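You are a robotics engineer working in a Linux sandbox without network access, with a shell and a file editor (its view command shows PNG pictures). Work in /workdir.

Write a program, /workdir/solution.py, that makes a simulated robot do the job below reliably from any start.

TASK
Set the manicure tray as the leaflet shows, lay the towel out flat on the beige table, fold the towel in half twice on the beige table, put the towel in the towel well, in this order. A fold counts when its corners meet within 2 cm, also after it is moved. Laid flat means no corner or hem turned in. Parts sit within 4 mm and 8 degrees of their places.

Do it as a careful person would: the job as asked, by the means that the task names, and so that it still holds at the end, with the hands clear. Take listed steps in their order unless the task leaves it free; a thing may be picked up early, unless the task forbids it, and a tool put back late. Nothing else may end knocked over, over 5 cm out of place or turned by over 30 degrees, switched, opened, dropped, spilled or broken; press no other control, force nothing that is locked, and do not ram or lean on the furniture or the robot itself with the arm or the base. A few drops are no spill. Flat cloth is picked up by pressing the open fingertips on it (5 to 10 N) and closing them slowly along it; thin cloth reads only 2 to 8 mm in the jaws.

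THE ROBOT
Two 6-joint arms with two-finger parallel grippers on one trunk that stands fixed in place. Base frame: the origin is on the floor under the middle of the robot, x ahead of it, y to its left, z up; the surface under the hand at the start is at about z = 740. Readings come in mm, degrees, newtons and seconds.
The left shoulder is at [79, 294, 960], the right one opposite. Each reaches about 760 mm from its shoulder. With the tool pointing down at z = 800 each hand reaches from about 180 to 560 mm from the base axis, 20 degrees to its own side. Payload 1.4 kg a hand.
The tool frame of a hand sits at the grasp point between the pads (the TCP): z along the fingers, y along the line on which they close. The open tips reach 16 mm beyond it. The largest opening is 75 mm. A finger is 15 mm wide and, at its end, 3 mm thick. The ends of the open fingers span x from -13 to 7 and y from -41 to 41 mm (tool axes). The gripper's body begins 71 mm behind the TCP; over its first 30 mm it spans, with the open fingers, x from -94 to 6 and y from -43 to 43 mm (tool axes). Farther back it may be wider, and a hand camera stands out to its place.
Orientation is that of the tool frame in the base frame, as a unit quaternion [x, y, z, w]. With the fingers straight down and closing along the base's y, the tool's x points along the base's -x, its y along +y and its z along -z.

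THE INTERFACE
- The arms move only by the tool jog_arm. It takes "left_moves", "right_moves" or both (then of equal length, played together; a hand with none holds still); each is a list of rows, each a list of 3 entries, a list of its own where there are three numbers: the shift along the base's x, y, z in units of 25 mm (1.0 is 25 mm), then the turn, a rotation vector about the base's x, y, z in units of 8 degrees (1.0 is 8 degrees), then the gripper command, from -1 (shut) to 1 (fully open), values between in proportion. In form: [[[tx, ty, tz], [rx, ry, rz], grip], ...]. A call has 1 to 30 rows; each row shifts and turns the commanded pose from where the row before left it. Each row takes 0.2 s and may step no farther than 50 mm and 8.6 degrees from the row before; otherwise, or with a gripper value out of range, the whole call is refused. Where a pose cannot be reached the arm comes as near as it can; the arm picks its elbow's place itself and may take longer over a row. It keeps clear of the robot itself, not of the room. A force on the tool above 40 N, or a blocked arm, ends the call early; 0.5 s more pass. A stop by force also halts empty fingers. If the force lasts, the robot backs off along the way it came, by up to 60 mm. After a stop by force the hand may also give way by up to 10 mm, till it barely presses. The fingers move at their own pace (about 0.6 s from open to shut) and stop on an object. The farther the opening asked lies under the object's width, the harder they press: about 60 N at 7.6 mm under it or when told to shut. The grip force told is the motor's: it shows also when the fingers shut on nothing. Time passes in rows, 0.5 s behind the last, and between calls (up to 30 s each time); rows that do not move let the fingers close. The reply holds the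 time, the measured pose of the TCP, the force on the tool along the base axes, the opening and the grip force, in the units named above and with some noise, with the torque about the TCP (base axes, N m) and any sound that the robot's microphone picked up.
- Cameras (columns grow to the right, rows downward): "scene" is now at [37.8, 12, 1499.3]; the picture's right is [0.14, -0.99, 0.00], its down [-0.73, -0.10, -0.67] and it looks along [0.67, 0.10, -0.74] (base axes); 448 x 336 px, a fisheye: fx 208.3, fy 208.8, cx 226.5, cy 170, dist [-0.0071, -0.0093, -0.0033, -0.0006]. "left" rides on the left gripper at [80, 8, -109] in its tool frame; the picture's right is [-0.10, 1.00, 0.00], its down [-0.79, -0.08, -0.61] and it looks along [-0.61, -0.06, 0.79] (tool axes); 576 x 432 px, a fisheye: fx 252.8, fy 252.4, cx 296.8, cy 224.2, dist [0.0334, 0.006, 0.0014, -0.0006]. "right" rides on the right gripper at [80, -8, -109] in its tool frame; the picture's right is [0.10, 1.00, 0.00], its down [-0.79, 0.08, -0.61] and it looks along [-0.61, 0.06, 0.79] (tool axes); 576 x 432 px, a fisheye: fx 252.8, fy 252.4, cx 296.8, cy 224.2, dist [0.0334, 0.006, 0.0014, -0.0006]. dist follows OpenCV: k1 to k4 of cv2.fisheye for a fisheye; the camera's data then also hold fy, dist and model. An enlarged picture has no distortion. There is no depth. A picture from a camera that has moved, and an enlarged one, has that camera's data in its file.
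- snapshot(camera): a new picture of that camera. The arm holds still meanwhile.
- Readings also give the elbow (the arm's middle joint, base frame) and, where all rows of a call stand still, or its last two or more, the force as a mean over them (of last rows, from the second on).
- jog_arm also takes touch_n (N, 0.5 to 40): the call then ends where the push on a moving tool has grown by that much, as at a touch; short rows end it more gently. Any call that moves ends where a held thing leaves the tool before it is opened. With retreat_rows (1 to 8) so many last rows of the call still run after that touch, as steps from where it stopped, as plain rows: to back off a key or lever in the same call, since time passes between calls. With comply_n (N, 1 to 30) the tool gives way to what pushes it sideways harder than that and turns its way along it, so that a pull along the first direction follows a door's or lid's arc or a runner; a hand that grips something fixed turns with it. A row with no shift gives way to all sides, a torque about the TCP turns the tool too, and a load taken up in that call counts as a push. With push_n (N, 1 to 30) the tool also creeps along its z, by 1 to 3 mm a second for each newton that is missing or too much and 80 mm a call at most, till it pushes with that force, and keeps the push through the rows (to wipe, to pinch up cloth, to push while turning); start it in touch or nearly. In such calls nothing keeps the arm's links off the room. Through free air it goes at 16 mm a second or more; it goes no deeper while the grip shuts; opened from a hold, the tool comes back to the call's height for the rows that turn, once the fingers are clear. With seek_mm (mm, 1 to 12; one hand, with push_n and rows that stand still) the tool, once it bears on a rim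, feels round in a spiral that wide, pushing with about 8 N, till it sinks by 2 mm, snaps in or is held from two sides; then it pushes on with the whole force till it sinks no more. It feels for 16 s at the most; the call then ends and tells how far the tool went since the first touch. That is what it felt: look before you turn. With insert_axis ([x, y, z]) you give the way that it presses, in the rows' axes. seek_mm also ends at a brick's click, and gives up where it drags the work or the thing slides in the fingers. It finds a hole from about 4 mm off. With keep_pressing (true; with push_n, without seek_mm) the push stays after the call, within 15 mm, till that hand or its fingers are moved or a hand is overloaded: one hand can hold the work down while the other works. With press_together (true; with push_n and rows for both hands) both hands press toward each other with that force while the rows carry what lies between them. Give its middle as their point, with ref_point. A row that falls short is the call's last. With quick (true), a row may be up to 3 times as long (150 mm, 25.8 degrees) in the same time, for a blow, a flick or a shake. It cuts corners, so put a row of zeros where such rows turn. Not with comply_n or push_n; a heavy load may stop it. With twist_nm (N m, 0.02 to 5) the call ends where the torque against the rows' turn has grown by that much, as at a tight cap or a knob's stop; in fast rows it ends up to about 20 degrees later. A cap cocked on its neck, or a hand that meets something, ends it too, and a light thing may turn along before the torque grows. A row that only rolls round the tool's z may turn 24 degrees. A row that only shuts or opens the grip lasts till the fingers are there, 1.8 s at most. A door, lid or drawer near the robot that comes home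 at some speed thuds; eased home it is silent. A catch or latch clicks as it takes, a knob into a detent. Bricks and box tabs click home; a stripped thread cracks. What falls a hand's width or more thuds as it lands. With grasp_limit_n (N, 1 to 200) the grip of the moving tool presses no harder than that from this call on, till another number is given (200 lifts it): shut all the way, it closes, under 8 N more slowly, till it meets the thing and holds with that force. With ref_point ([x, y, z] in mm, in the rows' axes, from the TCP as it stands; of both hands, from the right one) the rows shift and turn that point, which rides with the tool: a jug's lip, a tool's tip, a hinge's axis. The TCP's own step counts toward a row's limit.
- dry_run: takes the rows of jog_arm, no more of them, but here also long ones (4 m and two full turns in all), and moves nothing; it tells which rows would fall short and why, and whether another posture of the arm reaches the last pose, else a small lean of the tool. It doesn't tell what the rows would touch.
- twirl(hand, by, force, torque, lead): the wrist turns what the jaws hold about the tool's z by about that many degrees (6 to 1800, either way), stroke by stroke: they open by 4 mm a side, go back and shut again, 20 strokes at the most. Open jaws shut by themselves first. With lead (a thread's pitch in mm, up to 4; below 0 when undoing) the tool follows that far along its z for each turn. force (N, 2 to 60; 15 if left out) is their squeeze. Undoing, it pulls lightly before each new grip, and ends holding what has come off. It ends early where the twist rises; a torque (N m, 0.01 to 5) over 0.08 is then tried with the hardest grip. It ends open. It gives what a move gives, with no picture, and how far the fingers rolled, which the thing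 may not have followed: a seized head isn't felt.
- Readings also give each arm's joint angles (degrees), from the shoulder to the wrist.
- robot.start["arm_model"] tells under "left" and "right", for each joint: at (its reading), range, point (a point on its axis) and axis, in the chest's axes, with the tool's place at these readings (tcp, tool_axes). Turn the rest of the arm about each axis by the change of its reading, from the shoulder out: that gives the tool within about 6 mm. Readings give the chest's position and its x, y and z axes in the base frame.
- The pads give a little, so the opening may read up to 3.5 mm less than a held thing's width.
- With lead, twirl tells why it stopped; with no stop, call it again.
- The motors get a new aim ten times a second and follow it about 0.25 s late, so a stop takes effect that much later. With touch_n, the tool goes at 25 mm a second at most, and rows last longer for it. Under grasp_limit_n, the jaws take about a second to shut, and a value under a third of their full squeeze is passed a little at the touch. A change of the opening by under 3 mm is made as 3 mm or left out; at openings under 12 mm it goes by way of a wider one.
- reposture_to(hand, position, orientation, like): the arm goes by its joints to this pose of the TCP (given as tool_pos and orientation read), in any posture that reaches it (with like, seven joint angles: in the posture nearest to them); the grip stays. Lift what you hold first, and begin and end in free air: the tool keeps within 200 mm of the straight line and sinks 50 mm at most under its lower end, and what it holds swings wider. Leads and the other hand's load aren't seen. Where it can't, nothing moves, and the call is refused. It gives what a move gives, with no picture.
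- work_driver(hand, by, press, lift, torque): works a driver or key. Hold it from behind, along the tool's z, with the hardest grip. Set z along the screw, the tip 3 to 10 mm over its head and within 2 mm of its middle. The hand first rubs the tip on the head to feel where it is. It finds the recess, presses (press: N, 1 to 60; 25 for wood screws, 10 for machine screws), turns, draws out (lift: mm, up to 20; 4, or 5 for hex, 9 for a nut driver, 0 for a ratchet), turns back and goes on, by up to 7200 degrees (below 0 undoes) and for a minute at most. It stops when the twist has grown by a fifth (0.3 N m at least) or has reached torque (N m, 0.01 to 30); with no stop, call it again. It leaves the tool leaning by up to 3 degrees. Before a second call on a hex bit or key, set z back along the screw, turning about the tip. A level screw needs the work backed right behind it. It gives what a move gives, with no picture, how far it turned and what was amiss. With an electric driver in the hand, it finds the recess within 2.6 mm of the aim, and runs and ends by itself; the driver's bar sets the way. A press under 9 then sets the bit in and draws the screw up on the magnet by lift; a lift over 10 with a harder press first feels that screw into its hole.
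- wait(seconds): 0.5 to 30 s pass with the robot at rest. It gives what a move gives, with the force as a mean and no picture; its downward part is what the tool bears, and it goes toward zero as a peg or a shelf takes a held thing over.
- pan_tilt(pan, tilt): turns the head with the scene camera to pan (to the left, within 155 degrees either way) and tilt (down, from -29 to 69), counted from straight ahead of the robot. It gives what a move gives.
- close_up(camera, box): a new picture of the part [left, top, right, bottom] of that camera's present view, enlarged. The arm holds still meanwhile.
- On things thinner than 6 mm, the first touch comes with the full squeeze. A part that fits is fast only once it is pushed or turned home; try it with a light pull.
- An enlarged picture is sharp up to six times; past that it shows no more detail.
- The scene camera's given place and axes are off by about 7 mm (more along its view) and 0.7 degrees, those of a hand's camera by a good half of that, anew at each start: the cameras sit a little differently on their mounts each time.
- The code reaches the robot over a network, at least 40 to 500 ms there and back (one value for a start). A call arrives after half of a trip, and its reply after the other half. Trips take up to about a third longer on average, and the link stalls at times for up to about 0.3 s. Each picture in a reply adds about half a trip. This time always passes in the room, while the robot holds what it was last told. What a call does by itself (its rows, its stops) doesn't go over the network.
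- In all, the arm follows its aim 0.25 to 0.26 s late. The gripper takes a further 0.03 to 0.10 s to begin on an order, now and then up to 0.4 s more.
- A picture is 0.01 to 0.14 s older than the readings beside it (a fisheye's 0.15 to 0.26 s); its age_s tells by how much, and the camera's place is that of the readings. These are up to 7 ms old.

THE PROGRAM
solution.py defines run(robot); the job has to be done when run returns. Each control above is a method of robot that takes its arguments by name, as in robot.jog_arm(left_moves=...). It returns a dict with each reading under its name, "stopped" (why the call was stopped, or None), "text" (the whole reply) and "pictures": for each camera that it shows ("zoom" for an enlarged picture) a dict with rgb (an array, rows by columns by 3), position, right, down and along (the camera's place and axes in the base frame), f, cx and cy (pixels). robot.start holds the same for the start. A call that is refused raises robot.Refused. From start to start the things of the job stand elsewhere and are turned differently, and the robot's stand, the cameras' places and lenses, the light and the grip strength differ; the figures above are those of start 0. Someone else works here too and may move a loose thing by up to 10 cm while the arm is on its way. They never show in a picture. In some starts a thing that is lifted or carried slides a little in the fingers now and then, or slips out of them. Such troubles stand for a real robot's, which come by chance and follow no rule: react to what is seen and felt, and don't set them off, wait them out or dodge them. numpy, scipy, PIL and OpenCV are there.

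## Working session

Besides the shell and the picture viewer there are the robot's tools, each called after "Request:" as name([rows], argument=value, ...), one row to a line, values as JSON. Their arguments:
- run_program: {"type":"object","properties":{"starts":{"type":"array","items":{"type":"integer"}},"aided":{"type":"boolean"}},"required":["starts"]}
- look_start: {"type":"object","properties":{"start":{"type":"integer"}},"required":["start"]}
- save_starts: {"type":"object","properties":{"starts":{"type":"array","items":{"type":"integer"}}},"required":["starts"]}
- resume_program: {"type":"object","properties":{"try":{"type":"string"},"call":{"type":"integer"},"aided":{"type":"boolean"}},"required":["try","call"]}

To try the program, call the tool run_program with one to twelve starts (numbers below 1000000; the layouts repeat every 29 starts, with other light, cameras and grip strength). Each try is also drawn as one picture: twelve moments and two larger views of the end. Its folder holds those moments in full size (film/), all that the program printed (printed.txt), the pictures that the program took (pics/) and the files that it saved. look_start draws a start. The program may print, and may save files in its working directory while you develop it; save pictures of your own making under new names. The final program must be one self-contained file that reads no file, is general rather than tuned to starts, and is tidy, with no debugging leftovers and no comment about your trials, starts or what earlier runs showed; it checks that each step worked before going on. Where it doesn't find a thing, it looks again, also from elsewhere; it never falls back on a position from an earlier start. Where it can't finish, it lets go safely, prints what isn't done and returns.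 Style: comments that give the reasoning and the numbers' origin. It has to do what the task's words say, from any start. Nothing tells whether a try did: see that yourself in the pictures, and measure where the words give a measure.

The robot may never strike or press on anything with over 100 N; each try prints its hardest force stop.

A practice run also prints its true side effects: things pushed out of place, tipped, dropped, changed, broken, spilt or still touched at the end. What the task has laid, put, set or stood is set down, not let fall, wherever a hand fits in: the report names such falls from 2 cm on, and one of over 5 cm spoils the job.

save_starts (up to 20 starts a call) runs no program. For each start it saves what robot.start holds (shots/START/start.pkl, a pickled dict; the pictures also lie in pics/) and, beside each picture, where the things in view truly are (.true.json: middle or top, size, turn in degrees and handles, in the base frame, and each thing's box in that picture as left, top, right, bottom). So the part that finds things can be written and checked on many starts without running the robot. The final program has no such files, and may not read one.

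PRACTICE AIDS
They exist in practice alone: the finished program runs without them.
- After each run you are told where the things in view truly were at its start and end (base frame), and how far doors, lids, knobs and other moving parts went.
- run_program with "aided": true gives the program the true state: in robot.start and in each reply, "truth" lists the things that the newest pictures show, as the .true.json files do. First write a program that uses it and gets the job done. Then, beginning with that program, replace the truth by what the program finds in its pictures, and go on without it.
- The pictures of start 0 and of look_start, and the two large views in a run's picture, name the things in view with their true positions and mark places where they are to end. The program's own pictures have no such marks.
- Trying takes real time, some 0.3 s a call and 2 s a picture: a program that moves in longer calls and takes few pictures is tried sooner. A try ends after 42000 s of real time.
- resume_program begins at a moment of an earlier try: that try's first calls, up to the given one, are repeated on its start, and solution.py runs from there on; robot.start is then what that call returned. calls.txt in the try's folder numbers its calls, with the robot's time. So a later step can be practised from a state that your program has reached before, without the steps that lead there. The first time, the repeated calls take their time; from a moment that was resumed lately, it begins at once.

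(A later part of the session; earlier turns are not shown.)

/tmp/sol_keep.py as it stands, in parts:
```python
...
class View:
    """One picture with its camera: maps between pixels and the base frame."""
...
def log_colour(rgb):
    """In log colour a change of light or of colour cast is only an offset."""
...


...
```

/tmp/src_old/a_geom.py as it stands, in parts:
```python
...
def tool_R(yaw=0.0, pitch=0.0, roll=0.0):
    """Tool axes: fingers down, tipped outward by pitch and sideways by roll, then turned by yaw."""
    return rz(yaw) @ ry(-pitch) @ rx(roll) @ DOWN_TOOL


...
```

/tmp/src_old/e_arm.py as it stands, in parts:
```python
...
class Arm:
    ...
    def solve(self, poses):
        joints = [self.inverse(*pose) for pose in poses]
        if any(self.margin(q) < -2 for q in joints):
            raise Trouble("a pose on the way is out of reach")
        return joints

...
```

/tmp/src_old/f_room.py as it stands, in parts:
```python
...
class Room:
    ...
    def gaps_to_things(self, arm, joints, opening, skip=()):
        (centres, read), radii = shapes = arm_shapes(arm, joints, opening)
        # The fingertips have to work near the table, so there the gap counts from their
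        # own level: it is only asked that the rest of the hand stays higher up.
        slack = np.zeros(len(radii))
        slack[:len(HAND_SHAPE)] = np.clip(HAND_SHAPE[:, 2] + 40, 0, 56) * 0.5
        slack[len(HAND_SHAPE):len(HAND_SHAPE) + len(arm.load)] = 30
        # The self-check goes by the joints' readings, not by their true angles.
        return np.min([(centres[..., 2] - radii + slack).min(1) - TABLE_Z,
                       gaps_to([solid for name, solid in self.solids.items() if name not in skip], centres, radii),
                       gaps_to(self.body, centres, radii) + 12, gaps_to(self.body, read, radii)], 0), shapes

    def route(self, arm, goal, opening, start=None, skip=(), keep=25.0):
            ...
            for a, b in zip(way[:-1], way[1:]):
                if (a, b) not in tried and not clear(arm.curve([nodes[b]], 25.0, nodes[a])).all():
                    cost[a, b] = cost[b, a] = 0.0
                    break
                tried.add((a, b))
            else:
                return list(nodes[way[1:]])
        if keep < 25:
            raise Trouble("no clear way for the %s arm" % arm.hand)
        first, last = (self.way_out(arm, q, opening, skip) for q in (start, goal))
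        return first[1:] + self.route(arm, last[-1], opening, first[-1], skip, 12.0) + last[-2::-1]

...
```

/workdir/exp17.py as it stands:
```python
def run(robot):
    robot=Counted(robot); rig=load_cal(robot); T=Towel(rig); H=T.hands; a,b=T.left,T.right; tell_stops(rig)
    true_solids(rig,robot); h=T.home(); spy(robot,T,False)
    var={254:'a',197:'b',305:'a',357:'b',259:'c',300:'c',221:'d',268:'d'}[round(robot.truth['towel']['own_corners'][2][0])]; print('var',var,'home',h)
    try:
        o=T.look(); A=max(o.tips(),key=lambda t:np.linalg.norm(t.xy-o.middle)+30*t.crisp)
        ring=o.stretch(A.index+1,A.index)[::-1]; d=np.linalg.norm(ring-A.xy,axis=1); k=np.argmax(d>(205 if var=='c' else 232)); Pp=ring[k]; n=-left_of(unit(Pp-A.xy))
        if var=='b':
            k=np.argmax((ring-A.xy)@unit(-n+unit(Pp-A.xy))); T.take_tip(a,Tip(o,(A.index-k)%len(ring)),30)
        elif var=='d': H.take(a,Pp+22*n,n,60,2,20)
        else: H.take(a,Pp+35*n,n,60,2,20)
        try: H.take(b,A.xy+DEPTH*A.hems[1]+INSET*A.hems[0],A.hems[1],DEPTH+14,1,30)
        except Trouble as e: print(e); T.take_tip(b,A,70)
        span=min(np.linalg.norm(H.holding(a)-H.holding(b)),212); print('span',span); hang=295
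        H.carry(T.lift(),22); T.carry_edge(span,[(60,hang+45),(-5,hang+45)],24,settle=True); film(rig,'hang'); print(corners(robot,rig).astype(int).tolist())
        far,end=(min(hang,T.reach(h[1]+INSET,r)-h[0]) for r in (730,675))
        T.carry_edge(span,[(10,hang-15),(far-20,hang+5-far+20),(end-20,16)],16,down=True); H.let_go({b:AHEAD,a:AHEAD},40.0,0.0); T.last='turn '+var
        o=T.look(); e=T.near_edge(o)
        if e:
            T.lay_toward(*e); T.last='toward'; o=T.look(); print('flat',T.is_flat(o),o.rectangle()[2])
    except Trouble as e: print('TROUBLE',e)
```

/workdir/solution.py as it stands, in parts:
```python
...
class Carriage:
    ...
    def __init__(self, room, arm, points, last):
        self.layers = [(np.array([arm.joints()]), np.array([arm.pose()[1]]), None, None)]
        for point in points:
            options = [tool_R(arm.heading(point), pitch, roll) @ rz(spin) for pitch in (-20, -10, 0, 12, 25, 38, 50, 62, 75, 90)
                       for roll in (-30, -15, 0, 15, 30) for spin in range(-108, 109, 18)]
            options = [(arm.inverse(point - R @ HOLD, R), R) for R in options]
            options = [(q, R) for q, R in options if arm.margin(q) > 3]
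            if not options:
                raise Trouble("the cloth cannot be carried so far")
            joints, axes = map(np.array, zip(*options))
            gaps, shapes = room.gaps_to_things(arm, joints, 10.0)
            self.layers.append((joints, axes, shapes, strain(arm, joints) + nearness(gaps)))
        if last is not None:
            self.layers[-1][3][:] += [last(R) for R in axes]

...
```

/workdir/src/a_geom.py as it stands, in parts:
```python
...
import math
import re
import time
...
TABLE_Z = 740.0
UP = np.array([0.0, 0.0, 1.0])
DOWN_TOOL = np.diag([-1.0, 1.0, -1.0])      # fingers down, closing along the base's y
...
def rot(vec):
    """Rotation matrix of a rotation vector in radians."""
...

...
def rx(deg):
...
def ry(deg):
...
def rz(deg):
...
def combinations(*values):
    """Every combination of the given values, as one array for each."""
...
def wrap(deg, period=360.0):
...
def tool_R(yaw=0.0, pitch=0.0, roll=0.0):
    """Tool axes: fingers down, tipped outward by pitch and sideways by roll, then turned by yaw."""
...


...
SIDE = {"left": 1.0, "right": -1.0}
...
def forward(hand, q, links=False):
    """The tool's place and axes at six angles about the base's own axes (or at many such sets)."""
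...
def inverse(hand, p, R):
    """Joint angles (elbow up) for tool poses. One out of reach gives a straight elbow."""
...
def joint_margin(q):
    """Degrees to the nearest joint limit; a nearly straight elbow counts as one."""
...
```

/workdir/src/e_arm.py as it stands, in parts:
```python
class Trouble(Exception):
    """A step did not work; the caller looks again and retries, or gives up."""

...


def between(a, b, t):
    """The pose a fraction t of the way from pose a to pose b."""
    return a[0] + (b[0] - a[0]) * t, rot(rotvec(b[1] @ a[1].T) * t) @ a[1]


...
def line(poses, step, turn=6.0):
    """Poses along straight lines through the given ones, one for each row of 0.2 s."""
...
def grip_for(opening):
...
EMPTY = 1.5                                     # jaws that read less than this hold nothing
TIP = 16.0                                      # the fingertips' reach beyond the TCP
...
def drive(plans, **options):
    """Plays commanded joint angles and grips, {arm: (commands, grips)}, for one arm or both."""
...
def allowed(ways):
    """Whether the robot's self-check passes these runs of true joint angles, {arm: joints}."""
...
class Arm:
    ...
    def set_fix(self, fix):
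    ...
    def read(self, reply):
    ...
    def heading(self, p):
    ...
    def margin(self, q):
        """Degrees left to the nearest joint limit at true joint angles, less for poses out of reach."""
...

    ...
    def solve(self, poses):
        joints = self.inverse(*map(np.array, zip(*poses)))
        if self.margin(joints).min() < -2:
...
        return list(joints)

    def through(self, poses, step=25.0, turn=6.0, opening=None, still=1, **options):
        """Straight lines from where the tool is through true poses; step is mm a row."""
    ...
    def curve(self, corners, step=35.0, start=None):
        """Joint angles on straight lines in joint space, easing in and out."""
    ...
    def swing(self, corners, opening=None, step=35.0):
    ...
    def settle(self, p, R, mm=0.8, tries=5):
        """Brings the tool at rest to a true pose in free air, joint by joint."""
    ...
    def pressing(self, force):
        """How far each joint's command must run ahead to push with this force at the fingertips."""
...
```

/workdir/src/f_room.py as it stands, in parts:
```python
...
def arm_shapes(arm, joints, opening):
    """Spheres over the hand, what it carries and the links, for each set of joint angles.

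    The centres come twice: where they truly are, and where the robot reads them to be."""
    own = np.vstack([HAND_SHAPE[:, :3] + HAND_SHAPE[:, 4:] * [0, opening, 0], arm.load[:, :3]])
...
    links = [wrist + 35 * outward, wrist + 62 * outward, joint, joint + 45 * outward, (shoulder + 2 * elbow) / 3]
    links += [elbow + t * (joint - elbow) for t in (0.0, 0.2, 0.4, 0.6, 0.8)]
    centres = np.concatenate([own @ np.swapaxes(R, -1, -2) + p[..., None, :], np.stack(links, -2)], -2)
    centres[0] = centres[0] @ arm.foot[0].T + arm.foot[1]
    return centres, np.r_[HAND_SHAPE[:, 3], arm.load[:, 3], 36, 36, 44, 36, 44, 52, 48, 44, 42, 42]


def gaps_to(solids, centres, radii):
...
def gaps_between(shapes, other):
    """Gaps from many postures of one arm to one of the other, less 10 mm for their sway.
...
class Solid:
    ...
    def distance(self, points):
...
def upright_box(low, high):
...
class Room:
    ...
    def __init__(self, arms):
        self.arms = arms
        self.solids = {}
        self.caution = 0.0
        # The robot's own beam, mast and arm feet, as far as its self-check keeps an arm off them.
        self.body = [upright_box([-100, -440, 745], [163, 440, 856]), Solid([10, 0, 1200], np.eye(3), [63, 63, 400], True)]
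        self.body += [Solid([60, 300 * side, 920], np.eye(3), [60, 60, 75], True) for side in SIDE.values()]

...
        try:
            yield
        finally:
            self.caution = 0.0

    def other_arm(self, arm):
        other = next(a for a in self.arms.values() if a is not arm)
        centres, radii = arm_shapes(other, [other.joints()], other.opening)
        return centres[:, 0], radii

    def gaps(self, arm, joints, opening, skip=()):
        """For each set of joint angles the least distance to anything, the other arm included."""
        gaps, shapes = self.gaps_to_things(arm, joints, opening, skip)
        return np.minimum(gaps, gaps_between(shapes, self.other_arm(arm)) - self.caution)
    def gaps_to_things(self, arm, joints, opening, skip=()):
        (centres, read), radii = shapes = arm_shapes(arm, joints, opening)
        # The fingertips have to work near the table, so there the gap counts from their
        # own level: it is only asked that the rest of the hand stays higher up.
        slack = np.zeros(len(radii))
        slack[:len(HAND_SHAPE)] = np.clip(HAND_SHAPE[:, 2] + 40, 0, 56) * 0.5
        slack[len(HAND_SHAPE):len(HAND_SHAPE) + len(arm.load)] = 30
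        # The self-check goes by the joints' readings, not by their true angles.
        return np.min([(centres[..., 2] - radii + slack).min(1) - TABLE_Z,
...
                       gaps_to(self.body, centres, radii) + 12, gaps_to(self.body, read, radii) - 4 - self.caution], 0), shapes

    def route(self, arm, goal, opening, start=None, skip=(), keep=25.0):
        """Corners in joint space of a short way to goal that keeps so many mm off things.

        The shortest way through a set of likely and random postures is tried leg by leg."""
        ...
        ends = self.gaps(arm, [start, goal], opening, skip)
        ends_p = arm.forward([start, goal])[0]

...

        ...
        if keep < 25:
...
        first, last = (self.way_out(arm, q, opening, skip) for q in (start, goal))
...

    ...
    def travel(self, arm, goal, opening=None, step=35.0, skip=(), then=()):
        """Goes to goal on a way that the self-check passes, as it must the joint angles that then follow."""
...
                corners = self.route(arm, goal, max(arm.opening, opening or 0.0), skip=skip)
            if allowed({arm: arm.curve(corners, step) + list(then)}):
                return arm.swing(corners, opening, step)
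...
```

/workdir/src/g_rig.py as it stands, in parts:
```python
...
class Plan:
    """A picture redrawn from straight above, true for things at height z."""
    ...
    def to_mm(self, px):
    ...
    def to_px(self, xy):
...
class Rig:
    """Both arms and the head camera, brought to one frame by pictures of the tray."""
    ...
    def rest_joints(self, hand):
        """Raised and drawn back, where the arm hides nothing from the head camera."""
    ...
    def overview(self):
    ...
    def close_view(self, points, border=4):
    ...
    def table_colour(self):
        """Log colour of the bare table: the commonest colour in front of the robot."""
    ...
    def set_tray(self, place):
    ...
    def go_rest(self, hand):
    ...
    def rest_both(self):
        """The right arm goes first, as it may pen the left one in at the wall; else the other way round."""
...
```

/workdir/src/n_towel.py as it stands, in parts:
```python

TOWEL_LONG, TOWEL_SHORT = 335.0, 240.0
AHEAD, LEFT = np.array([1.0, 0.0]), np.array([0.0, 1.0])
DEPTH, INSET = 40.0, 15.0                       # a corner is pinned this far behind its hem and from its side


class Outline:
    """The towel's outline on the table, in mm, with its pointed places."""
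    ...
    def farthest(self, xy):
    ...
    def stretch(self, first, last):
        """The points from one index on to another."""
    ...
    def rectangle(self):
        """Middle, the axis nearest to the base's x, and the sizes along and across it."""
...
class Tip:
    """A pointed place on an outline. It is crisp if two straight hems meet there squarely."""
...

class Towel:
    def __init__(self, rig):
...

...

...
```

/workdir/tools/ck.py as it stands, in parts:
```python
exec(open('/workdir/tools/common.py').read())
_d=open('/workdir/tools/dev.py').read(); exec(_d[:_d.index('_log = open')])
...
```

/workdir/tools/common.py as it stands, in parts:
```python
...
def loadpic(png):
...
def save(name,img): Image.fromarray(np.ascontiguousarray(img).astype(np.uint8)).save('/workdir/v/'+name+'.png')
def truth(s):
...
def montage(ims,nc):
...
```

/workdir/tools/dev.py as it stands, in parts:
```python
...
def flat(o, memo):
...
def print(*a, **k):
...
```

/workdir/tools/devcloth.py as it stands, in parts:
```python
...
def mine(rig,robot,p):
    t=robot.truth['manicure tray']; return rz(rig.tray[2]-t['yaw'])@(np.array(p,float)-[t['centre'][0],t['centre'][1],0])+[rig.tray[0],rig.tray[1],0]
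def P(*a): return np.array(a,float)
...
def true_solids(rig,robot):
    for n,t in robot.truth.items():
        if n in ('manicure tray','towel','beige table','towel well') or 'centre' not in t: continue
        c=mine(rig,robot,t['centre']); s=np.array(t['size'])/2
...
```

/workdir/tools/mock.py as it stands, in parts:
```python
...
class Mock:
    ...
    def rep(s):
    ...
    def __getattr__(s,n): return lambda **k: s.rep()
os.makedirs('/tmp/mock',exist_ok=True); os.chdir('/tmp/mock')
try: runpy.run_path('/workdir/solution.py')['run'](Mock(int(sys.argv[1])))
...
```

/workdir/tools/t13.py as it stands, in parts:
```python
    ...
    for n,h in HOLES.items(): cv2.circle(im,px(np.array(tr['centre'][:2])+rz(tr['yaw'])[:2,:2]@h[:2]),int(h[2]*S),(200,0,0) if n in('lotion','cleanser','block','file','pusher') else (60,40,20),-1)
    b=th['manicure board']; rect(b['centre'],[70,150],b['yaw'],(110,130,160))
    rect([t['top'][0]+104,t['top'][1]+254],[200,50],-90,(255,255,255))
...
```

```bash
cd /workdir && python - <<'E'
import re
s=open('src/e_arm.py').read()
s=s.replace("return np.minimum(joint_margin(q - self.fix[:6]), 0.5 * q[..., 2] + 35.0)","return joint_margin(q - self.fix[:6])")
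open('src/e_arm.py','w').write(s)
s=open('src/f_room.py').read()
s=s.replace("    p, R, (shoulder, elbow, joint, wrist, outward) = forward(arm.hand, np.array([joints, joints - arm.fix[:6]]), links=True)",
"    both = np.array([joints, np.subtract(joints, arm.fix[:6])])\n    p, R, (shoulder, elbow, joint, wrist, outward) = forward(arm.hand, both, links=True)")
s=s.replace("ends_p = arm.forward([start, goal])[0]","ends_p = arm.forward([start, goal])[0]")
open('src/f_room.py','w').write(s)
E
cat > src/m_cloth.py <<'E'


CLOTH_Z = TABLE_Z + 4.0                         # the top of one layer
LAYER = 3.0                                     # one layer's thickness under a finger
HOLD = np.array([0.0, 0.0, 13.0])               # where pinched cloth leaves the fingers (tool axes)


def at(xy, z):
    return np.array([xy[0], xy[1], z], float)


def direction(v):
    return np.degrees(np.arctan2(v[..., 1], v[..., 0]))


def left_of(v):
    return np.array([-v[1], v[0]])


def nearness(gaps):
    """Cost of coming near things; under 6 mm it outweighs all else."""
    return 0.04 * np.clip(25 - gaps, 0, None) ** 2 + 1000 * (gaps < 6)


def strain(arm, joints):
    """Cost of coming near the joints' limits."""
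    return 0.15 * np.clip(10 - arm.margin(np.asarray(joints)), 0, None) ** 2


class Pinch:
    """Where the hand stands as it closes on cloth.

    On a heap (no layers given) both fingers close on xy. At a hem the inner finger
    pins the layers at xy while the outer one sweeps along the table and pushes them up."""

    def __init__(self, xy, inward, yaw, pitch, opening, layers):
        self.xy, self.inward, self.opening, self.layers = np.array(xy[:2]), inward, opening, layers
        self.yaw, self.R, self.edge = yaw, tool_R(yaw, pitch), np.clip(0.6 * pitch - 3, -9, 6)
        self.cost = self.askew = 0.0

    def pose(self, width):
        width = max(width, 5.0 + 2 * LAYER * self.layers)
        turn = rot(np.cross(self.inward, UP) * math.asin(LAYER * self.layers / width))
        middle = at(self.xy, TABLE_Z + LAYER * max(self.layers, 1)) - turn @ self.inward * width / 2 * (self.layers > 0)
        return middle - turn @ self.R @ [self.edge, 0, TIP], turn @ self.R

    def hover(self):
        p, R = self.pose(self.opening)
        return p + 45 * UP, R

    def closing(self, inward):
        """The direction of the tool's y once the cloth is turned to run along inward."""
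        return self.yaw + 90 + direction(inward) - direction(self.inward) + self.askew


class Carriage:
    """The postures in which an arm can hold cloth at each point of a way, and the best run through them."""

    PITCH, ROLL, SPIN = combinations([-20, -10, 0, 12, 25, 38, 50, 62, 75, 90], [-40, -25, -12, 0, 12, 25, 40], range(-108, 109, 18))

    def __init__(self, room, arm, points, closing, level):
        self.layers = [(np.array([arm.joints()]), np.array([arm.pose()[1]]), None, None)]
        for k, point in enumerate(points):
            R = tool_R(arm.heading(point), self.PITCH, self.ROLL) @ rz(self.SPIN)
            joints = arm.inverse(point - R @ HOLD, R)
            cost = strain(arm, joints)
            if closing is not None:
                # Jaws that end turned against the cloth, or slanting, leave it twisted.
                late = ((k + 1) / len(points)) ** 4
                cost += late * 0.01 * wrap(direction(R[..., 1]) - closing) ** 2
                cost += late * level * (0.03 * np.degrees(np.arcsin(R[:, 2, 1])) ** 2 + 20 * (1 + R[:, 2, 2]))
            # Only postures that the arm can get to from the last point are worth testing.
            steps = spatial.distance.cdist(joints, self.layers[-1][0], "chebyshev").min(1)
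            some = (arm.margin(joints) > 3) & (steps < 45)
            if not some.any():
                raise Trouble("the cloth cannot be carried so far")
            gaps, shapes = room.gaps_to_things(arm, joints[some], 10.0)
            self.layers.append((joints[some], R[some], shapes, cost[some] + nearness(gaps)))
        self.axes = self.shapes = None

    def choose(self, others=None, caution=0.0):
        """Picks tool axes that change little and keep clear of the other arm's shapes."""
        best, backs = np.zeros(1), []
        for k, (joints, axes, shapes, cost) in enumerate(self.layers[1:]):
            cos = (axes.reshape(-1, 9) @ self.layers[k][1].reshape(-1, 9).T - 1) / 2
            total = (best + 0.008 * np.degrees(np.arccos(np.clip(cos, -1, 1))) ** 2
                     + 0.002 * spatial.distance.cdist(joints, self.layers[k][0], "sqeuclidean"))
            best = total.min(1) + cost + (nearness(gaps_between(shapes, others[k]) - caution) if others else 0)
            backs.append(total.argmin(1))
        k, self.axes, self.shapes = best.argmin(), [], []
        for (_, axes, (centres, radii), _), back in zip(self.layers[:0:-1], backs[::-1]):
            self.axes.insert(0, axes[k])
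            self.shapes.insert(0, (centres[:, k], radii))
            k = back[k]


class ClothHands:
    """Pinching, carrying and letting go of cloth with one hand or both."""

    def __init__(self, rig):
        self.rig, self.room = rig, rig.room
        self.held = {}                          # the pinch of each arm that holds cloth

    def pinches(self, arm, xy, inward, opening, layers=0, give=40, end=None):
        """The ways to pinch at xy, closing within give degrees of inward, the best first.

        With end, (place, inward), the wrist must also have room to turn the cloth that way."""
        found = []
        for off, sense, pitch in zip(*combinations(range(-give, give + 1, 10), (-90, 90), (-30, -20, -10, 0, 10, 20, 30, 38, 44, 49))):
            way = rz(off) @ at(inward, 0)
            pinch = Pinch(xy, way, direction(way) + sense, pitch, opening, layers)
            pinch.askew, pinch.cost = off, 16 * (off / max(give, 1)) ** 2 + 0.012 * pitch ** 2 * (1.5 if pitch < 0 else 1)
            if end:
                pinch.cost += min(0.1 * max(abs(wrap(pinch.closing(end[1]) - 90 - arm.heading(end[0]))) - 95, 0) ** 2, 120)
            found.append(pinch)
        costs = np.array([pinch.cost for pinch in found])
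        for width, poses in ((opening, [p.hover() for p in found]), (opening, [p.pose(opening) for p in found]),
                             (10.0, [p.pose(10.0) for p in found])):
            joints = arm.inverse(*map(np.array, zip(*poses)))
            costs[arm.margin(joints) < 2] = np.inf
            some = costs < 300
            if some.any():
                costs[some] += (nearness(self.room.gaps(arm, joints[some], width)) + strain(arm, joints[some])) / 3
        for pinch, cost in zip(found, costs):
            pinch.cost = cost
        return [found[k] for k in np.argsort(costs) if costs[k] < 300]

    def take(self, arm, xy, inward, opening, layers=0, give=40, end=None, check=None):
        """Pinches the cloth; jaws that stay empty try again, wider and deeper."""
        for more in (0.0, 7.0, 14.0):
            ways = self.pinches(arm, xy + inward * more * (layers > 0), inward, min(opening + more, 75.0), layers, give, end)
            for pinch in ways[:2] + ways[3::4][:4]:
                try:
                    down = [arm.inverse(*pinch.pose(mm)) for mm in (pinch.opening, 10.0)]
                    self.room.travel(arm, arm.inverse(*pinch.hover()), pinch.opening, then=down)
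                    break
                except NoWay:
                    continue
            else:
                raise Trouble("the %s hand cannot get at the cloth" % arm.hand)
            if check and not more:
                check(arm)
            self.held[arm] = pinch
            if self.pinch(arm, pinch) > EMPTY + 0.5:
                return pinch
            self.let_go({arm: np.zeros(2)}, 30.0)
        raise Trouble("the %s hand got no cloth" % arm.hand)

    def pinch(self, arm, pinch, force=6.0):
        """Presses the open tips on the cloth and closes them slowly; returns what the jaws read."""
        p, R = pinch.pose(pinch.opening)
        arm.through([(p + 12 * UP, R)], step=12.0)
        arm.settle(p + 12 * UP, R, mm=1.5, tries=2)
        way = arm.commands(arm.solve(line([arm.pose(), (p, R)], 4.0)))
        push = arm.pressing([0, 0, -force])
        widths = list(np.arange(pinch.opening - 4, 4, -4.0)) + [0.0] * 3
        closing = arm.commands(arm.solve([pinch.pose(mm) for mm in widths]), arm.inverse(p, R))
        try:
            drive({arm: (way + [way[-1] + push * k for k in (0.5, 1, 1)] + [q + push for q in closing],
                         [grip_for(mm) for mm in [pinch.opening] * (3 + len(way)) + widths])}, grasp_limit_n=200)
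        except Trouble:
            if arm.opening >= EMPTY:
                raise
        return arm.opening

    def holding(self, arm):
        p, R = arm.pose()
        return p + R @ HOLD

    def plan_carry(self, points, step, inward, level):
        """True joint angles for each row, {arm: joints}, that take the cloth through points."""
        runs = {arm: Carriage(self.room, arm, way[1:], None if inward is None else self.held[arm].closing(inward[arm]), level)
                for arm, way in points.items()}
        first, second = list(runs.values())[0], list(runs.values())[-1]
        if first is second:
            first.choose([self.room.other_arm(*points)] * len(first.layers), self.room.caution)
        else:
            # Each arm in turn makes the best of where the other has chosen to be.
            second.choose()
            for one, other in ((first, second), (second, first)) * 2:
                one.choose(other.shapes, self.room.caution)
        keys = {arm: list(zip(points[arm], [arm.pose()[1]] + runs[arm].axes)) for arm in points}
        rows = np.max([[max(mm / step, deg / 6.0, 0.5) for mm, deg in map(pose_gap, way[:-1], way[1:])] for way in keys.values()], 0)
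        ends = np.r_[0, np.cumsum(rows)]
        # Speed rises over the first three rows and falls over the last three, so that the cloth swings little.
        count = int(ends[-1]) + 4
        speed = np.minimum(1, np.minimum(np.arange(count) + 1, count - np.arange(count)) / 4)
        times = np.interp(np.cumsum(speed) / speed.sum() * ends[-1], ends, np.arange(len(ends)))
        poses = {arm: [between(way[k], way[k + 1], t - k) for t in times for k in [min(int(t), len(way) - 2)]] for arm, way in keys.items()}
        return {arm: arm.solve([(p - R @ HOLD, R) for p, R in way]) for arm, way in poses.items()}

    def carry(self, ways, step=20.0, inward=None, level=False, still=2):
        """Takes the held cloth through points, {arm: points}, the hands in step with each other.

        With inward, {arm: direction}, the hands turn the cloth so; with level they end upright."""
        points = {arm: np.vstack([self.holding(arm), way]) for arm, way in ways.items()}
        length = np.max([np.linalg.norm(np.diff(p, axis=0), axis=1) for p in points.values()], 0)
        marks = np.concatenate([[0.0]] + [k + np.linspace(0, 1, int(mm / 65) + 2)[1:] for k, mm in enumerate(length)])
        points = {arm: np.array([np.interp(marks, np.arange(len(p)), c) for c in p.T]).T for arm, p in points.items()}
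        for caution in (0.0, 10.0, 24.0):
            with self.room.careful(caution):
                joints = self.plan_carry(points, step, inward, level)
            gaps = [self.room.gaps_to_things(arm, [arm.joints()] + way, 10.0)[0] for arm, way in joints.items()]
            if all(g.min() > min(g[0], 6.0) - 5 for g in gaps) and allowed(joints):
                break
        else:
            raise NoWay("no clear way to carry the cloth")
        commands = {arm: arm.commands(way) for arm, way in joints.items()}
        drive({arm: (way + way[-1:] * still, [arm.grip] * (len(way) + still)) for arm, way in commands.items()})
        if min(arm.opening for arm in ways) < EMPTY:
            raise Trouble("the cloth slipped out")

    def let_go(self, ways, opening=50.0, wipe=30.0):
        """Opens with the inner finger at rest, then wipes the hem outward and rises; {arm: outward}."""
        plans = {}
        for arm, outward in ways.items():
            p, R = arm.pose()
            out = at(outward, 0)
            spread = (opening - arm.opening) / 2 * abs(R[:, 1] @ out)
            offsets = [out * spread * t for t in (0.2, 0.5, 0.8, 1, 1)] + [out * (spread + wipe * t) + 8 * UP for t in (0, 0.33, 0.66, 1)]
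            offsets += [offsets[-1] + mm * UP for mm in (10, 25, 45)]
            joints = [arm.joints()]
            least = min(self.room.gaps(arm, joints, opening)[0] - 1, 12.0)
            for d in offsets:
                # Where a thing or a joint's limit is in the way, the hand only rises.
                here = arm.forward(joints[-1])[0]
                for q in (arm.inverse(p + d, R), arm.inverse(at(here, p[2] + d[2]), R), joints[-1]):
                    if arm.margin(q) > 0 and self.room.gaps(arm, [q], opening)[0] > least:
                        break
                joints.append(q)
            widths = arm.opening + (opening - arm.opening) * np.minimum(1, np.arange(1, len(joints)) / 3.5)
            plans[arm] = arm.commands(joints[1:]), [grip_for(mm) for mm in widths]
            self.held.pop(arm, None)
        drive(plans)
E
python - <<'E'
s=open('/workdir/src/e_arm.py').read()
s=s.replace('''def between(a, b, t):''','''class NoWay(Trouble):
    """A move was not begun, because no clear way for it was found."""


def between(a, b, t):''')
s=s.replace('raise Trouble("a pose on the way is out of reach")','raise NoWay("a pose on the way is out of reach")')
open('/workdir/src/e_arm.py','w').write(s)
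s=open('/workdir/src/f_room.py').read()
s=s.replace('raise Trouble("no clear way for the %s arm" % arm.hand)','raise NoWay("no clear way for the %s arm" % arm.hand)')
i=s.index('        try:\n            for self.caution')
s=s[:i]+'''        for caution in (0.0, 12.0, 30.0):
            with self.careful(caution):
                corners = self.route(arm, goal, max(arm.opening, opening or 0.0), skip=skip)
            if allowed({arm: arm.curve(corners, step) + list(then)}):
                return arm.swing(corners, opening, step)
        raise NoWay("the %s arm would meet the robot itself" % arm.hand)
'''
s=s.replace('''    def other_arm(self, arm):''','''    @contextlib.contextmanager
    def careful(self, mm):
        """Meanwhile every gap counts as so much less; for ways that the self-check has refused."""
        self.caution = mm
        try:
            yield
        finally:
            self.caution = 0.0

    def other_arm(self, arm):''')
s=s.replace("        self.caution = 0.0                      # more room for the self-check, where it has objected\n","        self.caution = 0.0\n")
s=s.replace("gaps_to([solid for name, solid in self.solids.items() if name not in skip], centres, radii),","gaps_to([solid for name, solid in self.solids.items() if name not in skip], centres, radii) - self.caution / 3,")
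open('/workdir/src/f_room.py','w').write(s)
s=open('/workdir/src/a_geom.py').read()
s=s.replace("import math\n","import contextlib\nimport math\n",1)
s=s.replace("return rz(yaw) @ ry(-pitch) @ rx(roll) @ DOWN_TOOL","return rz(yaw) @ ry(np.negative(pitch)) @ rx(roll) @ DOWN_TOOL")
open('/workdir/src/a_geom.py','w').write(s)
E
sed -i 's/raise Trouble("the cloth cannot be carried so far")/raise NoWay("the cloth cannot be carried so far")/' src/m_cloth.py
```

```text
(no output)
```

```bash
cd /workdir && cat > /tmp/heaps.py <<'E'
exec(open('/workdir/tools/common.py').read())
ims=[]
for s in (2,3,4,6,7,9,11,12,13,14,15,17,23,27,28,8):
    t=truth(s); v=View(loadpic(f'shots/{s}/pics/000_scene.png')); c=t['towel']['centre']
    pl=Plan(v,(c[0]-260,c[1]-230),(c[0]+260,c[1]+170),748,1.6)
    im=pl.rgb.copy(); tr=t['manicure tray']; R=rz(tr['yaw'])
    px=lambda p: tuple(pl.to_px(p).round().astype(int).tolist())
    for k,p in enumerate(t['towel']['own_corners']): cv2.circle(im,px(p),2+2*k,(255,0,0),1)
    im=np.ascontiguousarray(im.transpose(1,0,2)[::-1,::-1]); cv2.putText(im,'%d z%d'%(s,t['towel']['own_corners'][2][2]),(3,14),0,.5,(255,255,0),1); ims.append(im)
save('m',montage(ims,8))
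E
python /tmp/heaps.py
```

```text
(no output)
```

View /workdir/v/m.png

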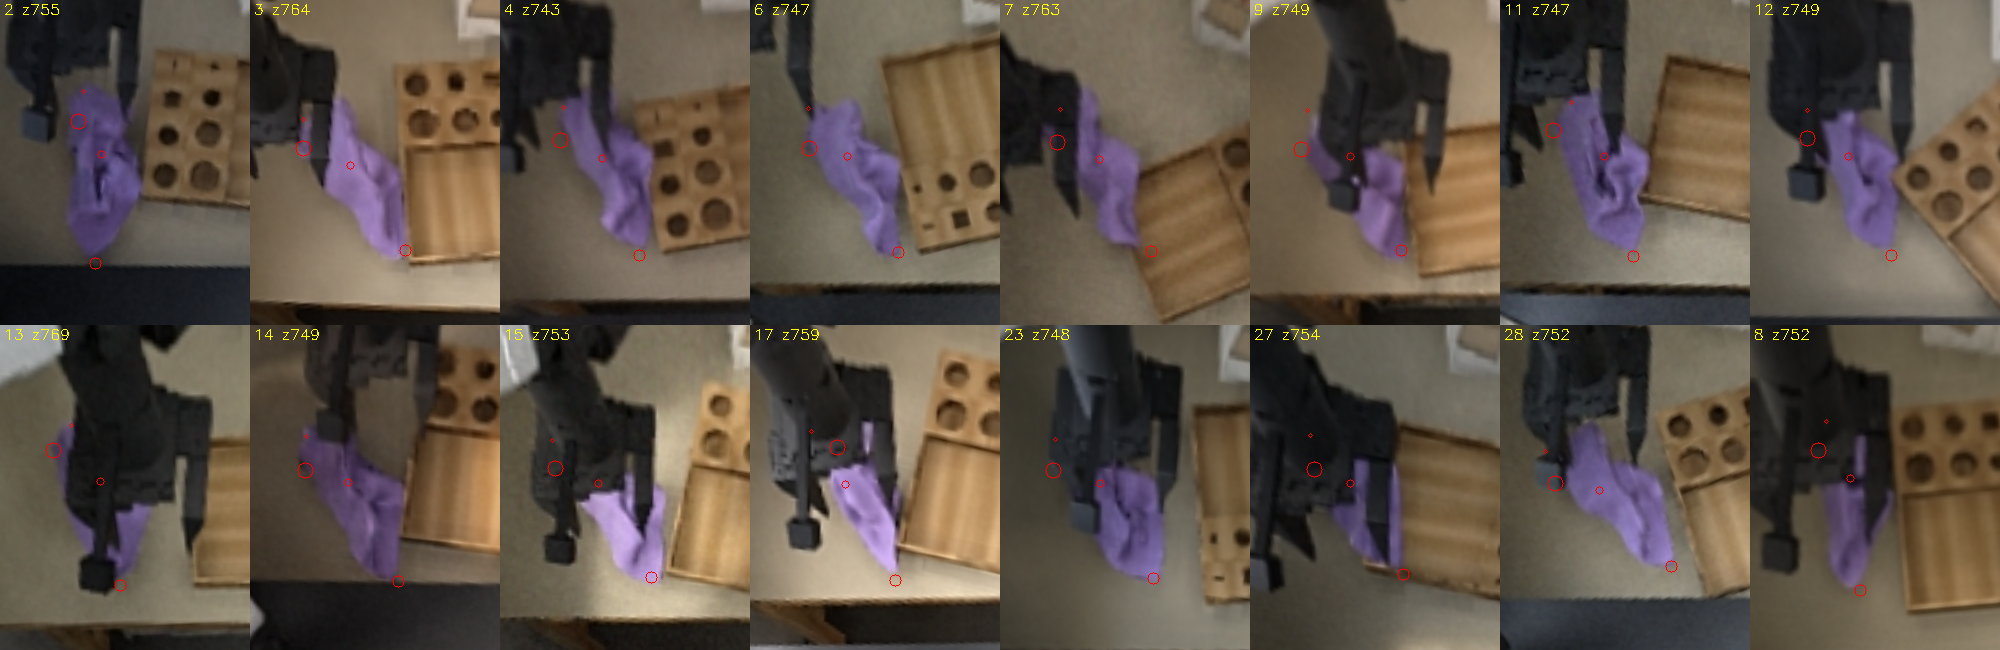

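```bash
cd /workdir && python - <<'E'
s=open('src/n_towel.py').read()
head=s[:s.index('class Towel:')]
head=head.replace("TOWEL_LONG, TOWEL_SHORT = 335.0, 240.0","TOWEL_LONG, TOWEL_SHORT = 332.0, 260.0").replace("AHEAD, LEFT = np.array([1.0, 0.0]), np.array([0.0, 1.0])\n","")
head=head.replace("# a corner is pinned this far behind its hem and from its side\n","# a corner is pinned this far behind its hem and from its side\nHANG = TOWEL_LONG - DEPTH\nRIGHT_SHOULDER = np.array([60.0, -300.0])\n")
body='''class Hem:
    """A stretch of an outline that may be a short hem, and how the hands would hold it.

    A crisp corner is one layer. Any other end may be turned under, so two are taken there."""

    def __init__(self, outline, first, last):
        self.length = np.linalg.norm(last.xy - first.xy)
        along = (last.xy - first.xy) / self.length
        self.inward, self.holds, self.crisp = left_of(along), [], 0
        for tip, way, (own_way, own_inward) in ((first, along, first.hems[::-1]), (last, -along, last.hems)):
            if tip.crisp and own_way @ way > 0.7:
                self.holds.append((tip.xy + DEPTH * own_inward + INSET * own_way, own_inward, DEPTH + 14, 1, 30))
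                self.crisp += 1
            else:
                self.holds.append((tip.xy + 32 * self.inward + (2 * INSET if tip.angle < 140 else 0) * way, self.inward, 66.0, 2, 30))
        # The right hand takes the end that is nearer to it.
        self.holds.sort(key=lambda hold: np.linalg.norm(hold[0] - RIGHT_SHOULDER))
        between_hands = self.holds[1][0] - self.holds[0][0]
        self.sense = np.sign(left_of(self.inward) @ between_hands)
        # A hem in a heap is wavy, and about a tenth longer than it looks.
        self.span = TOWEL_SHORT - 2 * INSET
        if self.crisp < 2:
            self.span = min(self.span, 1.08 * np.linalg.norm(between_hands))
        bow = np.abs((outline.stretch(first.index, last.index) - first.xy) @ self.inward).max()
        self.cost = bow + 0.3 * abs(self.length - TOWEL_SHORT) + 25 * (2 - self.crisp) + 8 * (first.angle > 140 or last.angle > 140)


def hems_of(outline):
    """The likely short hems, the best first: between two tips, or from one tip along a straight side."""
    tips, count = [tip for tip in outline.tips() if tip.angle < 125], len(outline.points)
    pairs = [(a, b) for a in tips for b in tips if 190 < np.linalg.norm(a.xy - b.xy) < TOWEL_SHORT + 22]
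    for tip in tips:
        for sense in (1, -1):
            onward = (tip.index + sense * np.arange(count)) % count
            far = np.linalg.norm(outline.points[onward] - tip.xy, axis=1) > 217
            if far.any():
                pairs.append((tip, Tip(outline, onward[far.argmax()]))[::sense])
    hems = [Hem(outline, a, b) for a, b in pairs if (b.index - a.index) % count < np.linalg.norm(a.xy - b.xy) + 90]
    return sorted(hems, key=lambda hem: hem.cost)


class Site:
    """A place for the flat towel: its near right corner, and the ways along and across it."""

    def __init__(self, origin, ahead):
        self.origin, self.ahead, self.left = np.array(origin), np.array(ahead), left_of(ahead)

    def at(self, along, across):
        return self.origin + along * self.ahead + across * self.left

    def reach(self, radius):
        """How far along the right hem the right hand gets, within this radius of its shoulder."""
        d = self.at(0, INSET) - RIGHT_SHOULDER
        return math.sqrt(max(radius ** 2 - (d @ self.left) ** 2, 0.0)) - d @ self.ahead


def best_site(rig):
    """Between the tray and the wall, turned so that the right hand reaches along all of it.

    That hand gets 740 mm from its shoulder in the air, and 650 mm on the table."""
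    x, y, turn = combinations(np.arange(230, 345, 5.0), np.arange(0, 340, 4.0), np.arange(-20, 5, 2.5))
    axes, origin = rz(turn), np.c_[x, y, np.full(len(x), CLOTH_Z)]

    def place(along, across):
        return origin + along * axes[..., 0] + across * axes[..., 1]

    border = np.array([place(u, 0) for u in range(0, 361, 30)] + [place(u, v) for u in (0, 360) for v in range(0, 261, 52)])
    free = np.min([solid.distance(border).min(0) for name, solid in rig.room.solids.items() if name != "wall"], 0)
    front, wall = border[..., 0].min(0) - rig.front, rig.side - border[..., 1].max(0)
    short = [(740 - np.linalg.norm(place(360, INSET)[:, :2] - RIGHT_SHOULDER, axis=1), 1.0), (free - 30, 0.4), (front - 28, 0.5),
             (630 - np.linalg.norm(place(DEPTH, INSET)[:, :2] - RIGHT_SHOULDER, axis=1), 2.0), (wall - 55, 0.3),
             (free - 10, 5.0), (front - 12, 5.0), (wall - 10, 5.0), (x - 245, 0.3)]
    k = (sum(weight * np.minimum(room, 0) for room, weight in short) - 0.2 * np.abs(turn) - 0.01 * (x + y)).argmax()
    return Site(origin[k, :2], axes[k, :2, 0])


class Towel:
    def __init__(self, rig):
        self.rig, self.hands = rig, ClothHands(rig)
        self.left, self.right = rig.arms["left"], rig.arms["right"]
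        self.site = best_site(rig)
        self.table = rig.table_colour()

    @staticmethod
    def purple(rgb, table):
        c = log_colour(rgb) - table
        return np.minimum(c[..., 2] - c[..., 1], 3 * (c[..., 0] - c[..., 1]) + 0.3)

    def look(self):
        rig = self.rig
        rig.rest_both()
        rough = self.outline(Plan(rig.overview(), (100, -700), (950, 640), CLOTH_Z, 4.0), rig.table_colour()).points
        low, high = rough.min(0) - 25, rough.max(0) + 25
        view = rig.close_view(np.array([[x, y, CLOTH_Z] for x in (low[0], high[0]) for y in (low[1], high[1])]), 0)
        self.plan = Plan(view, low, high, CLOTH_Z - 1, 0.7)
        return self.outline(self.plan, rig.table_colour())

    def outline(self, plan, table):
        """The outline of the largest purple patch, drawn half way between its colour and the table's."""
        score = cv2.GaussianBlur(self.purple(plan.rgb, table) * plan.seen, (0, 0), 0.8)
        level = 0.5 * np.median(score[score > 0.3]) if (score > 0.3).any() else 1.0
        rings = cv2.findContours((score > level).astype(np.uint8), cv2.RETR_EXTERNAL, cv2.CHAIN_APPROX_NONE)[0]
        ring = max(rings, key=cv2.contourArea, default=None)
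        if ring is None or cv2.contourArea(ring) * plan.mm ** 2 < 2000:
            raise Trouble("the towel is not in view")
        ring = ring[:, 0] if cv2.contourArea(ring, oriented=True) > 0 else ring[::-1, 0]
        ring = ndimage.gaussian_filter1d(plan.to_mm(ring), 1.2, axis=0, mode="wrap")
        along = np.r_[0, np.cumsum(np.linalg.norm(np.diff(np.vstack([ring, ring[:1]]), axis=0), axis=1))]
        return Outline(np.array([np.interp(np.arange(0, along[-1]), along[:-1], c, period=along[-1]) for c in ring.T]).T)

    def is_flat(self, outline):
        sizes = np.sort(outline.rectangle()[2])
        return (sum(tip.crisp for tip in outline.tips()) == 4 and outline.area > 0.92 * sizes.prod()
                and outline.area > 0.955 * TOWEL_LONG * TOWEL_SHORT)

    def hem_ends(self, hem):
        """For each arm: its hold on the hem, and where and how it will hold the towel over the site."""
        return {arm: (hold, (self.site.at(150, across), hem.sense * self.site.ahead))
                for arm, hold, across in zip((self.right, self.left), hem.holds, (INSET, TOWEL_SHORT - INSET))}

    def can_take(self, hem):
        return all(self.hands.pinches(arm, *hold, end) for arm, (hold, end) in self.hem_ends(hem).items())

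    def take_hem(self, hem):
        """The left hand goes first: it can draw back with its end if the right one needs the room."""
        ends = self.hem_ends(hem)
        self.hands.take(self.left, *ends[self.left][0], ends[self.left][1])
        self.hands.take(self.right, *ends[self.right][0], ends[self.right][1])
        self.hands.carry({arm: [self.hands.holding(arm) + 60 * UP] for arm in ends}, 22)

    def take_tip(self, arm, tip):
        """A bunched corner is pinched from both sides, 28 mm behind its point."""
        return self.hands.take(arm, tip.xy + 28 * tip.inward, left_of(tip.inward), 48.0, 0, 70)

    def carry_hem(self, hem, way, step, level=False, still=2):
        """Both hands take the held hem through points given as (along the site, height)."""
        ways = {arm: np.array([at(self.site.at(along, (TOWEL_SHORT + SIDE[arm.hand] * hem.span) / 2), TABLE_Z + height)
                               for along, height in way]) for arm in (self.right, self.left)}
        # High up, the left hand has to pass the window sill.
        high = (ways[self.left][:, 2] > 900) & (ways[self.left][:, 0] < self.rig.front + 290)
        ways[self.left][high, 1] = np.minimum(ways[self.left][high, 1], self.rig.side - 66)
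        self.hands.carry(ways, step, {arm: hem.sense * self.site.ahead for arm in ways}, level, still)

    def lay_toward(self, hem):
        """Hangs the towel from a short hem and lays it toward the robot, dragging it a little to smooth it."""
        self.take_hem(hem)
        far = min(HANG + 95, self.site.reach(738))
        self.carry_hem(hem, [(far / 2, HANG + 55), (far, HANG + 40)], 24, still=4)
        self.carry_hem(hem, [(far - 5, HANG + 10), (far - 150, HANG - 55), (DEPTH + 40, 50), (DEPTH, 10)], 16, True)
        self.hands.let_go({self.right: -self.site.ahead, self.left: -self.site.ahead})

    def turn_over(self, hem):
        """Hangs the towel from a short hem and lays it away from the robot: the free hem comes to lie near.

        The way falls slowly at first, so that the free hem trails and is not overrun."""
        self.take_hem(hem)
        self.carry_hem(hem, [(40, HANG + 60), (-20, HANG + 60)], 24, still=4)
        far, end = min(HANG + 20, self.site.reach(730)), min(HANG + 20, self.site.reach(675))
        self.carry_hem(hem, [(-10, HANG + 25), (180, HANG - 50), (far, max(60, HANG + 60 - far)), (end, 16)], 16, True)
        self.hands.let_go({self.right: self.site.ahead, self.left: self.site.ahead}, 40.0, 0.0)

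    def shift(self, outline, hem):
        """Drags the heap by its leading tip till the hem's nearer end is where the right hand gets at it."""
        way = self.site.at(70, 65) - hem.holds[0][0]
        ends = [outline.farthest(outline.middle)]
        ends.append(outline.farthest(ends[0].xy))
        self.take_tip(self.left, max(ends, key=lambda tip: tip.xy @ way))
        start = self.hands.holding(self.left)
        end = np.minimum(start[:2] + way, [np.inf, self.rig.side - 50])
        self.hands.carry({self.left: [start + 20 * UP, at(end, TABLE_Z + 25), at(end, TABLE_Z + 12)]}, 16)
        self.hands.let_go({self.left: np.zeros(2)}, 40.0)

    def draw_out(self, outline):
        """Hangs the towel from one point and lays it toward the robot: its farthest corner trails."""
        arm, site = self.left, self.site
        tips = sorted(outline.tips() + [outline.farthest(outline.middle)], key=lambda tip: -np.linalg.norm(tip.xy - outline.middle))
        tip = next((tip for tip in tips[:3] if self.hands.pinches(arm, tip.xy + 28 * tip.inward, left_of(tip.inward), 48.0, 0, 70)), None)
        if tip is None:
            self.hands.take(arm, outline.middle, site.left, 60.0, 0, 90)
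        else:
            self.take_tip(arm, tip)
        start, far, end = self.hands.holding(arm), site.at(min(520, 765 - site.origin[0]), 150), site.at(50, 65)
        self.hands.carry({arm: [start + 60 * UP, at((start[:2] + far) / 2, 1080), at(far, 1160)]}, 28, still=4)
        self.hands.carry({arm: [at(far + (end - far) * 0.33, 1050), at(site.at(75, 70), 775), at(end, 752)]}, 22,
                         {arm: site.left * np.sign(arm.pose()[1][:2, 1] @ site.left + 1e-6)} and None, True)
        self.hands.let_go({arm: -site.ahead}, 40.0, 12.0)

    def spread(self):
        """Looks and takes the step that the towel's outline allows, till it lies flat."""
        done = []
        for _ in range(12):
            outline = self.look()
            if self.is_flat(outline):
                return outline
            hems = [hem for hem in hems_of(outline) if hem.cost < 110][:4]
            hem = next((hem for hem in hems if hem.cost < hems[0].cost + 30 and self.can_take(hem)), None)
            try:
                if hem is None and hems and "shift" not in done[-2:]:
                    step, args = self.shift, (outline, hems[0])
                elif hem is None or done[-3:] == ["turn_over"] * 3 or done[-2:] == [None] * 2:
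                    step, args = self.draw_out, (outline,)
                elif hem.crisp == 2 and hem.sense > 0 and done[-2:] != ["lay_toward"] * 2:
                    step, args = self.lay_toward, (hem,)
                else:
                    step, args = self.turn_over, (hem,)
                self.last = step.__name__
                step(*args)
                done.append(step.__name__)
            except Trouble as trouble:
                done.append(None)
                self.put_down(trouble)
        raise Trouble("the towel would not lie flat")

    def put_down(self, trouble):
        """After a mishap: lowers what is still held on to the table, and lets go."""
        print("Towel:", trouble)
        for arm in list(self.hands.held):
            if arm.opening < EMPTY:
                self.hands.let_go({arm: np.zeros(2)}, 40.0)
        held = list(self.hands.held)
        if held and max(self.hands.holding(arm)[2] for arm in held) > TABLE_Z + 40:
            if len(held) == 2:
                self.hands.let_go({held.pop(held.index(self.right)): np.zeros(2)}, 40.0)
            arm, end = held[0], self.site.at(60, 90 if held[0] is self.left else 30)
            self.rig.go_rest("right" if arm is self.left else "left")
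            height = self.hands.holding(arm)[2] - TABLE_Z
            far = end + self.site.ahead * min(height, 200)
            self.hands.carry({arm: [at(far, TABLE_Z + max(height, 60)), at(end, TABLE_Z + 20)]}, 20)
        if held:
            self.hands.let_go({arm: np.zeros(2) for arm in held}, 40.0)
'''
body=body.replace('''22,
                         {arm: site.left * np.sign(arm.pose()[1][:2, 1] @ site.left + 1e-6)} and None, True)''','22, level=True)')
open('src/n_towel.py','w').write(head+body)
s=open('src/m_cloth.py').read()
s=s.replace('''            if closing is not None:
                # Jaws that end turned against the cloth, or slanting, leave it twisted.
                late = ((k + 1) / len(points)) ** 4
                cost += late * 0.01 * wrap(direction(R[..., 1]) - closing) ** 2
                cost += late * level * (0.03 * np.degrees(np.arcsin(R[:, 2, 1])) ** 2 + 20 * (1 + R[:, 2, 2]))
''','''            # Jaws that end turned against the cloth, or slanting, leave it twisted.
            late = ((k + 1) / len(points)) ** 4
            cost += late * level * (0.03 * np.degrees(np.arcsin(R[:, 2, 1])) ** 2 + 30 * (1 + R[:, 2, 2]))
            if closing is not None:
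                cost += late * 0.02 * wrap(direction(R[..., 1]) - closing) ** 2
''')
open('src/m_cloth.py','w').write(s)
E
cat > /tmp/plan_test.py <<'E'
# planning only, on an ideal robot, for every layout: heap hem -> turn_over -> lay_toward
import time,io,contextlib
src=open('/workdir/tools/mock.py').read(); exec(src[:src.index('os.makedirs')]); exec(open('/workdir/tools/devcloth.py').read())
class M2(Mock):
    def dry_run(s,**k): return dict(text='ok')
def fake(n):
    m=M2(n); m.truth=truth(n); rig=Rig(m); t=m.truth; tb=t['beige table']; rig.front=tb['top'][0]-412; rig.side=tb['top'][1]+915
    for a in rig.arms.values(): a.set_fix(np.zeros(29))
    rig.room.solids["wall"] = upright_box([-600, rig.side + 12, 0], [1500, rig.side + 500, 2500]); rig.room.solids["sill"] = upright_box([-600, rig.side - 38, 985], [rig.front + 200, rig.side + 500, 1035])
    tr=t['manicure tray']; rig.set_tray(np.r_[tr['centre'][:2],tr['yaw']])
    true_solids(rig,m)
    for k in [k for k in rig.room.solids if ' ' in k and not k.startswith('set') and k!='manicure board']: del rig.room.solids[k]
    for h,a in rig.arms.items(): m.pose[h]=a.command=forward(h,rig.rest_joints(h)); a.read(m.rep())
    rig.overview(); return m,rig
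def poly(P):
    P=np.array(P,float); pts=np.vstack([a+(b-a)*np.arange(0,1,1/np.linalg.norm(b-a))[:,None] for a,b in zip(P,np.roll(P,-1,0))]); return Outline(pts)
if __name__=='__main__':
  o0,c0=pickle.load(open('/workdir/runs/026_start19/t01.pkl','rb'))[2:]
  for n in map(int,sys.argv[1:]):
    m,rig=fake(n); T=Towel(rig); c=np.array(m.truth['towel']['own_corners'])[:,:2]
    R=rz(direction(c[0]-c[2])-direction(c0[0,:2]-c0[2,:2]))[:2,:2]; o=Outline((o0-c0[2,:2])@R.T+c[2]); t0=time.process_time(); msg=[]
    hems=hems_of(o); h=hems[0]; S=T.site
    for name,f in (('heap',lambda: T.turn_over(h) if T.can_take(h) else (msg.append('SHIFT'),T.shift(o,h))),('toward',lambda:T.lay_toward(hems_of(poly([S.at(0,0),S.at(332,0),S.at(332,260),S.at(0,260)]))[0] if 0 else min(hems_of(poly([S.at(0,0),S.at(332,0),S.at(332,260),S.at(0,260)]))[:2],key=lambda h:h.holds[0][0][0])))):
        try: f(); rig.rest_both()
        except Trouble as e:
            msg.append((name,str(e),[a.pose()[0].round().tolist() for a in rig.arms.values()])); m,rig=fake(n); T=Towel(rig)
    print(n,S.origin,'%.0f'%direction(S.ahead),'reach %.0f'%S.reach(738),'hem cost %.0f span %.0f'%(h.cost,h.span),[round(x.cost) for x in hems[1:3]],'cpu %.0f t %.0f'%(time.process_time()-t0,m.t),msg,flush=True)
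E
cp /tmp/plan_test.py tools/plan_test.py; export OMP_NUM_THREADS=1 OPENBLAS_NUM_THREADS=1; python tools/plan_test.py 0 21
```

```text
0 [245. 164.] 0 reach 376 hem cost 75 span 201 [93] cpu 10 t 117 []
21 [240. 256.] -5 reach 320 hem cost 75 span 201 [93] cpu 9 t 123 []
```

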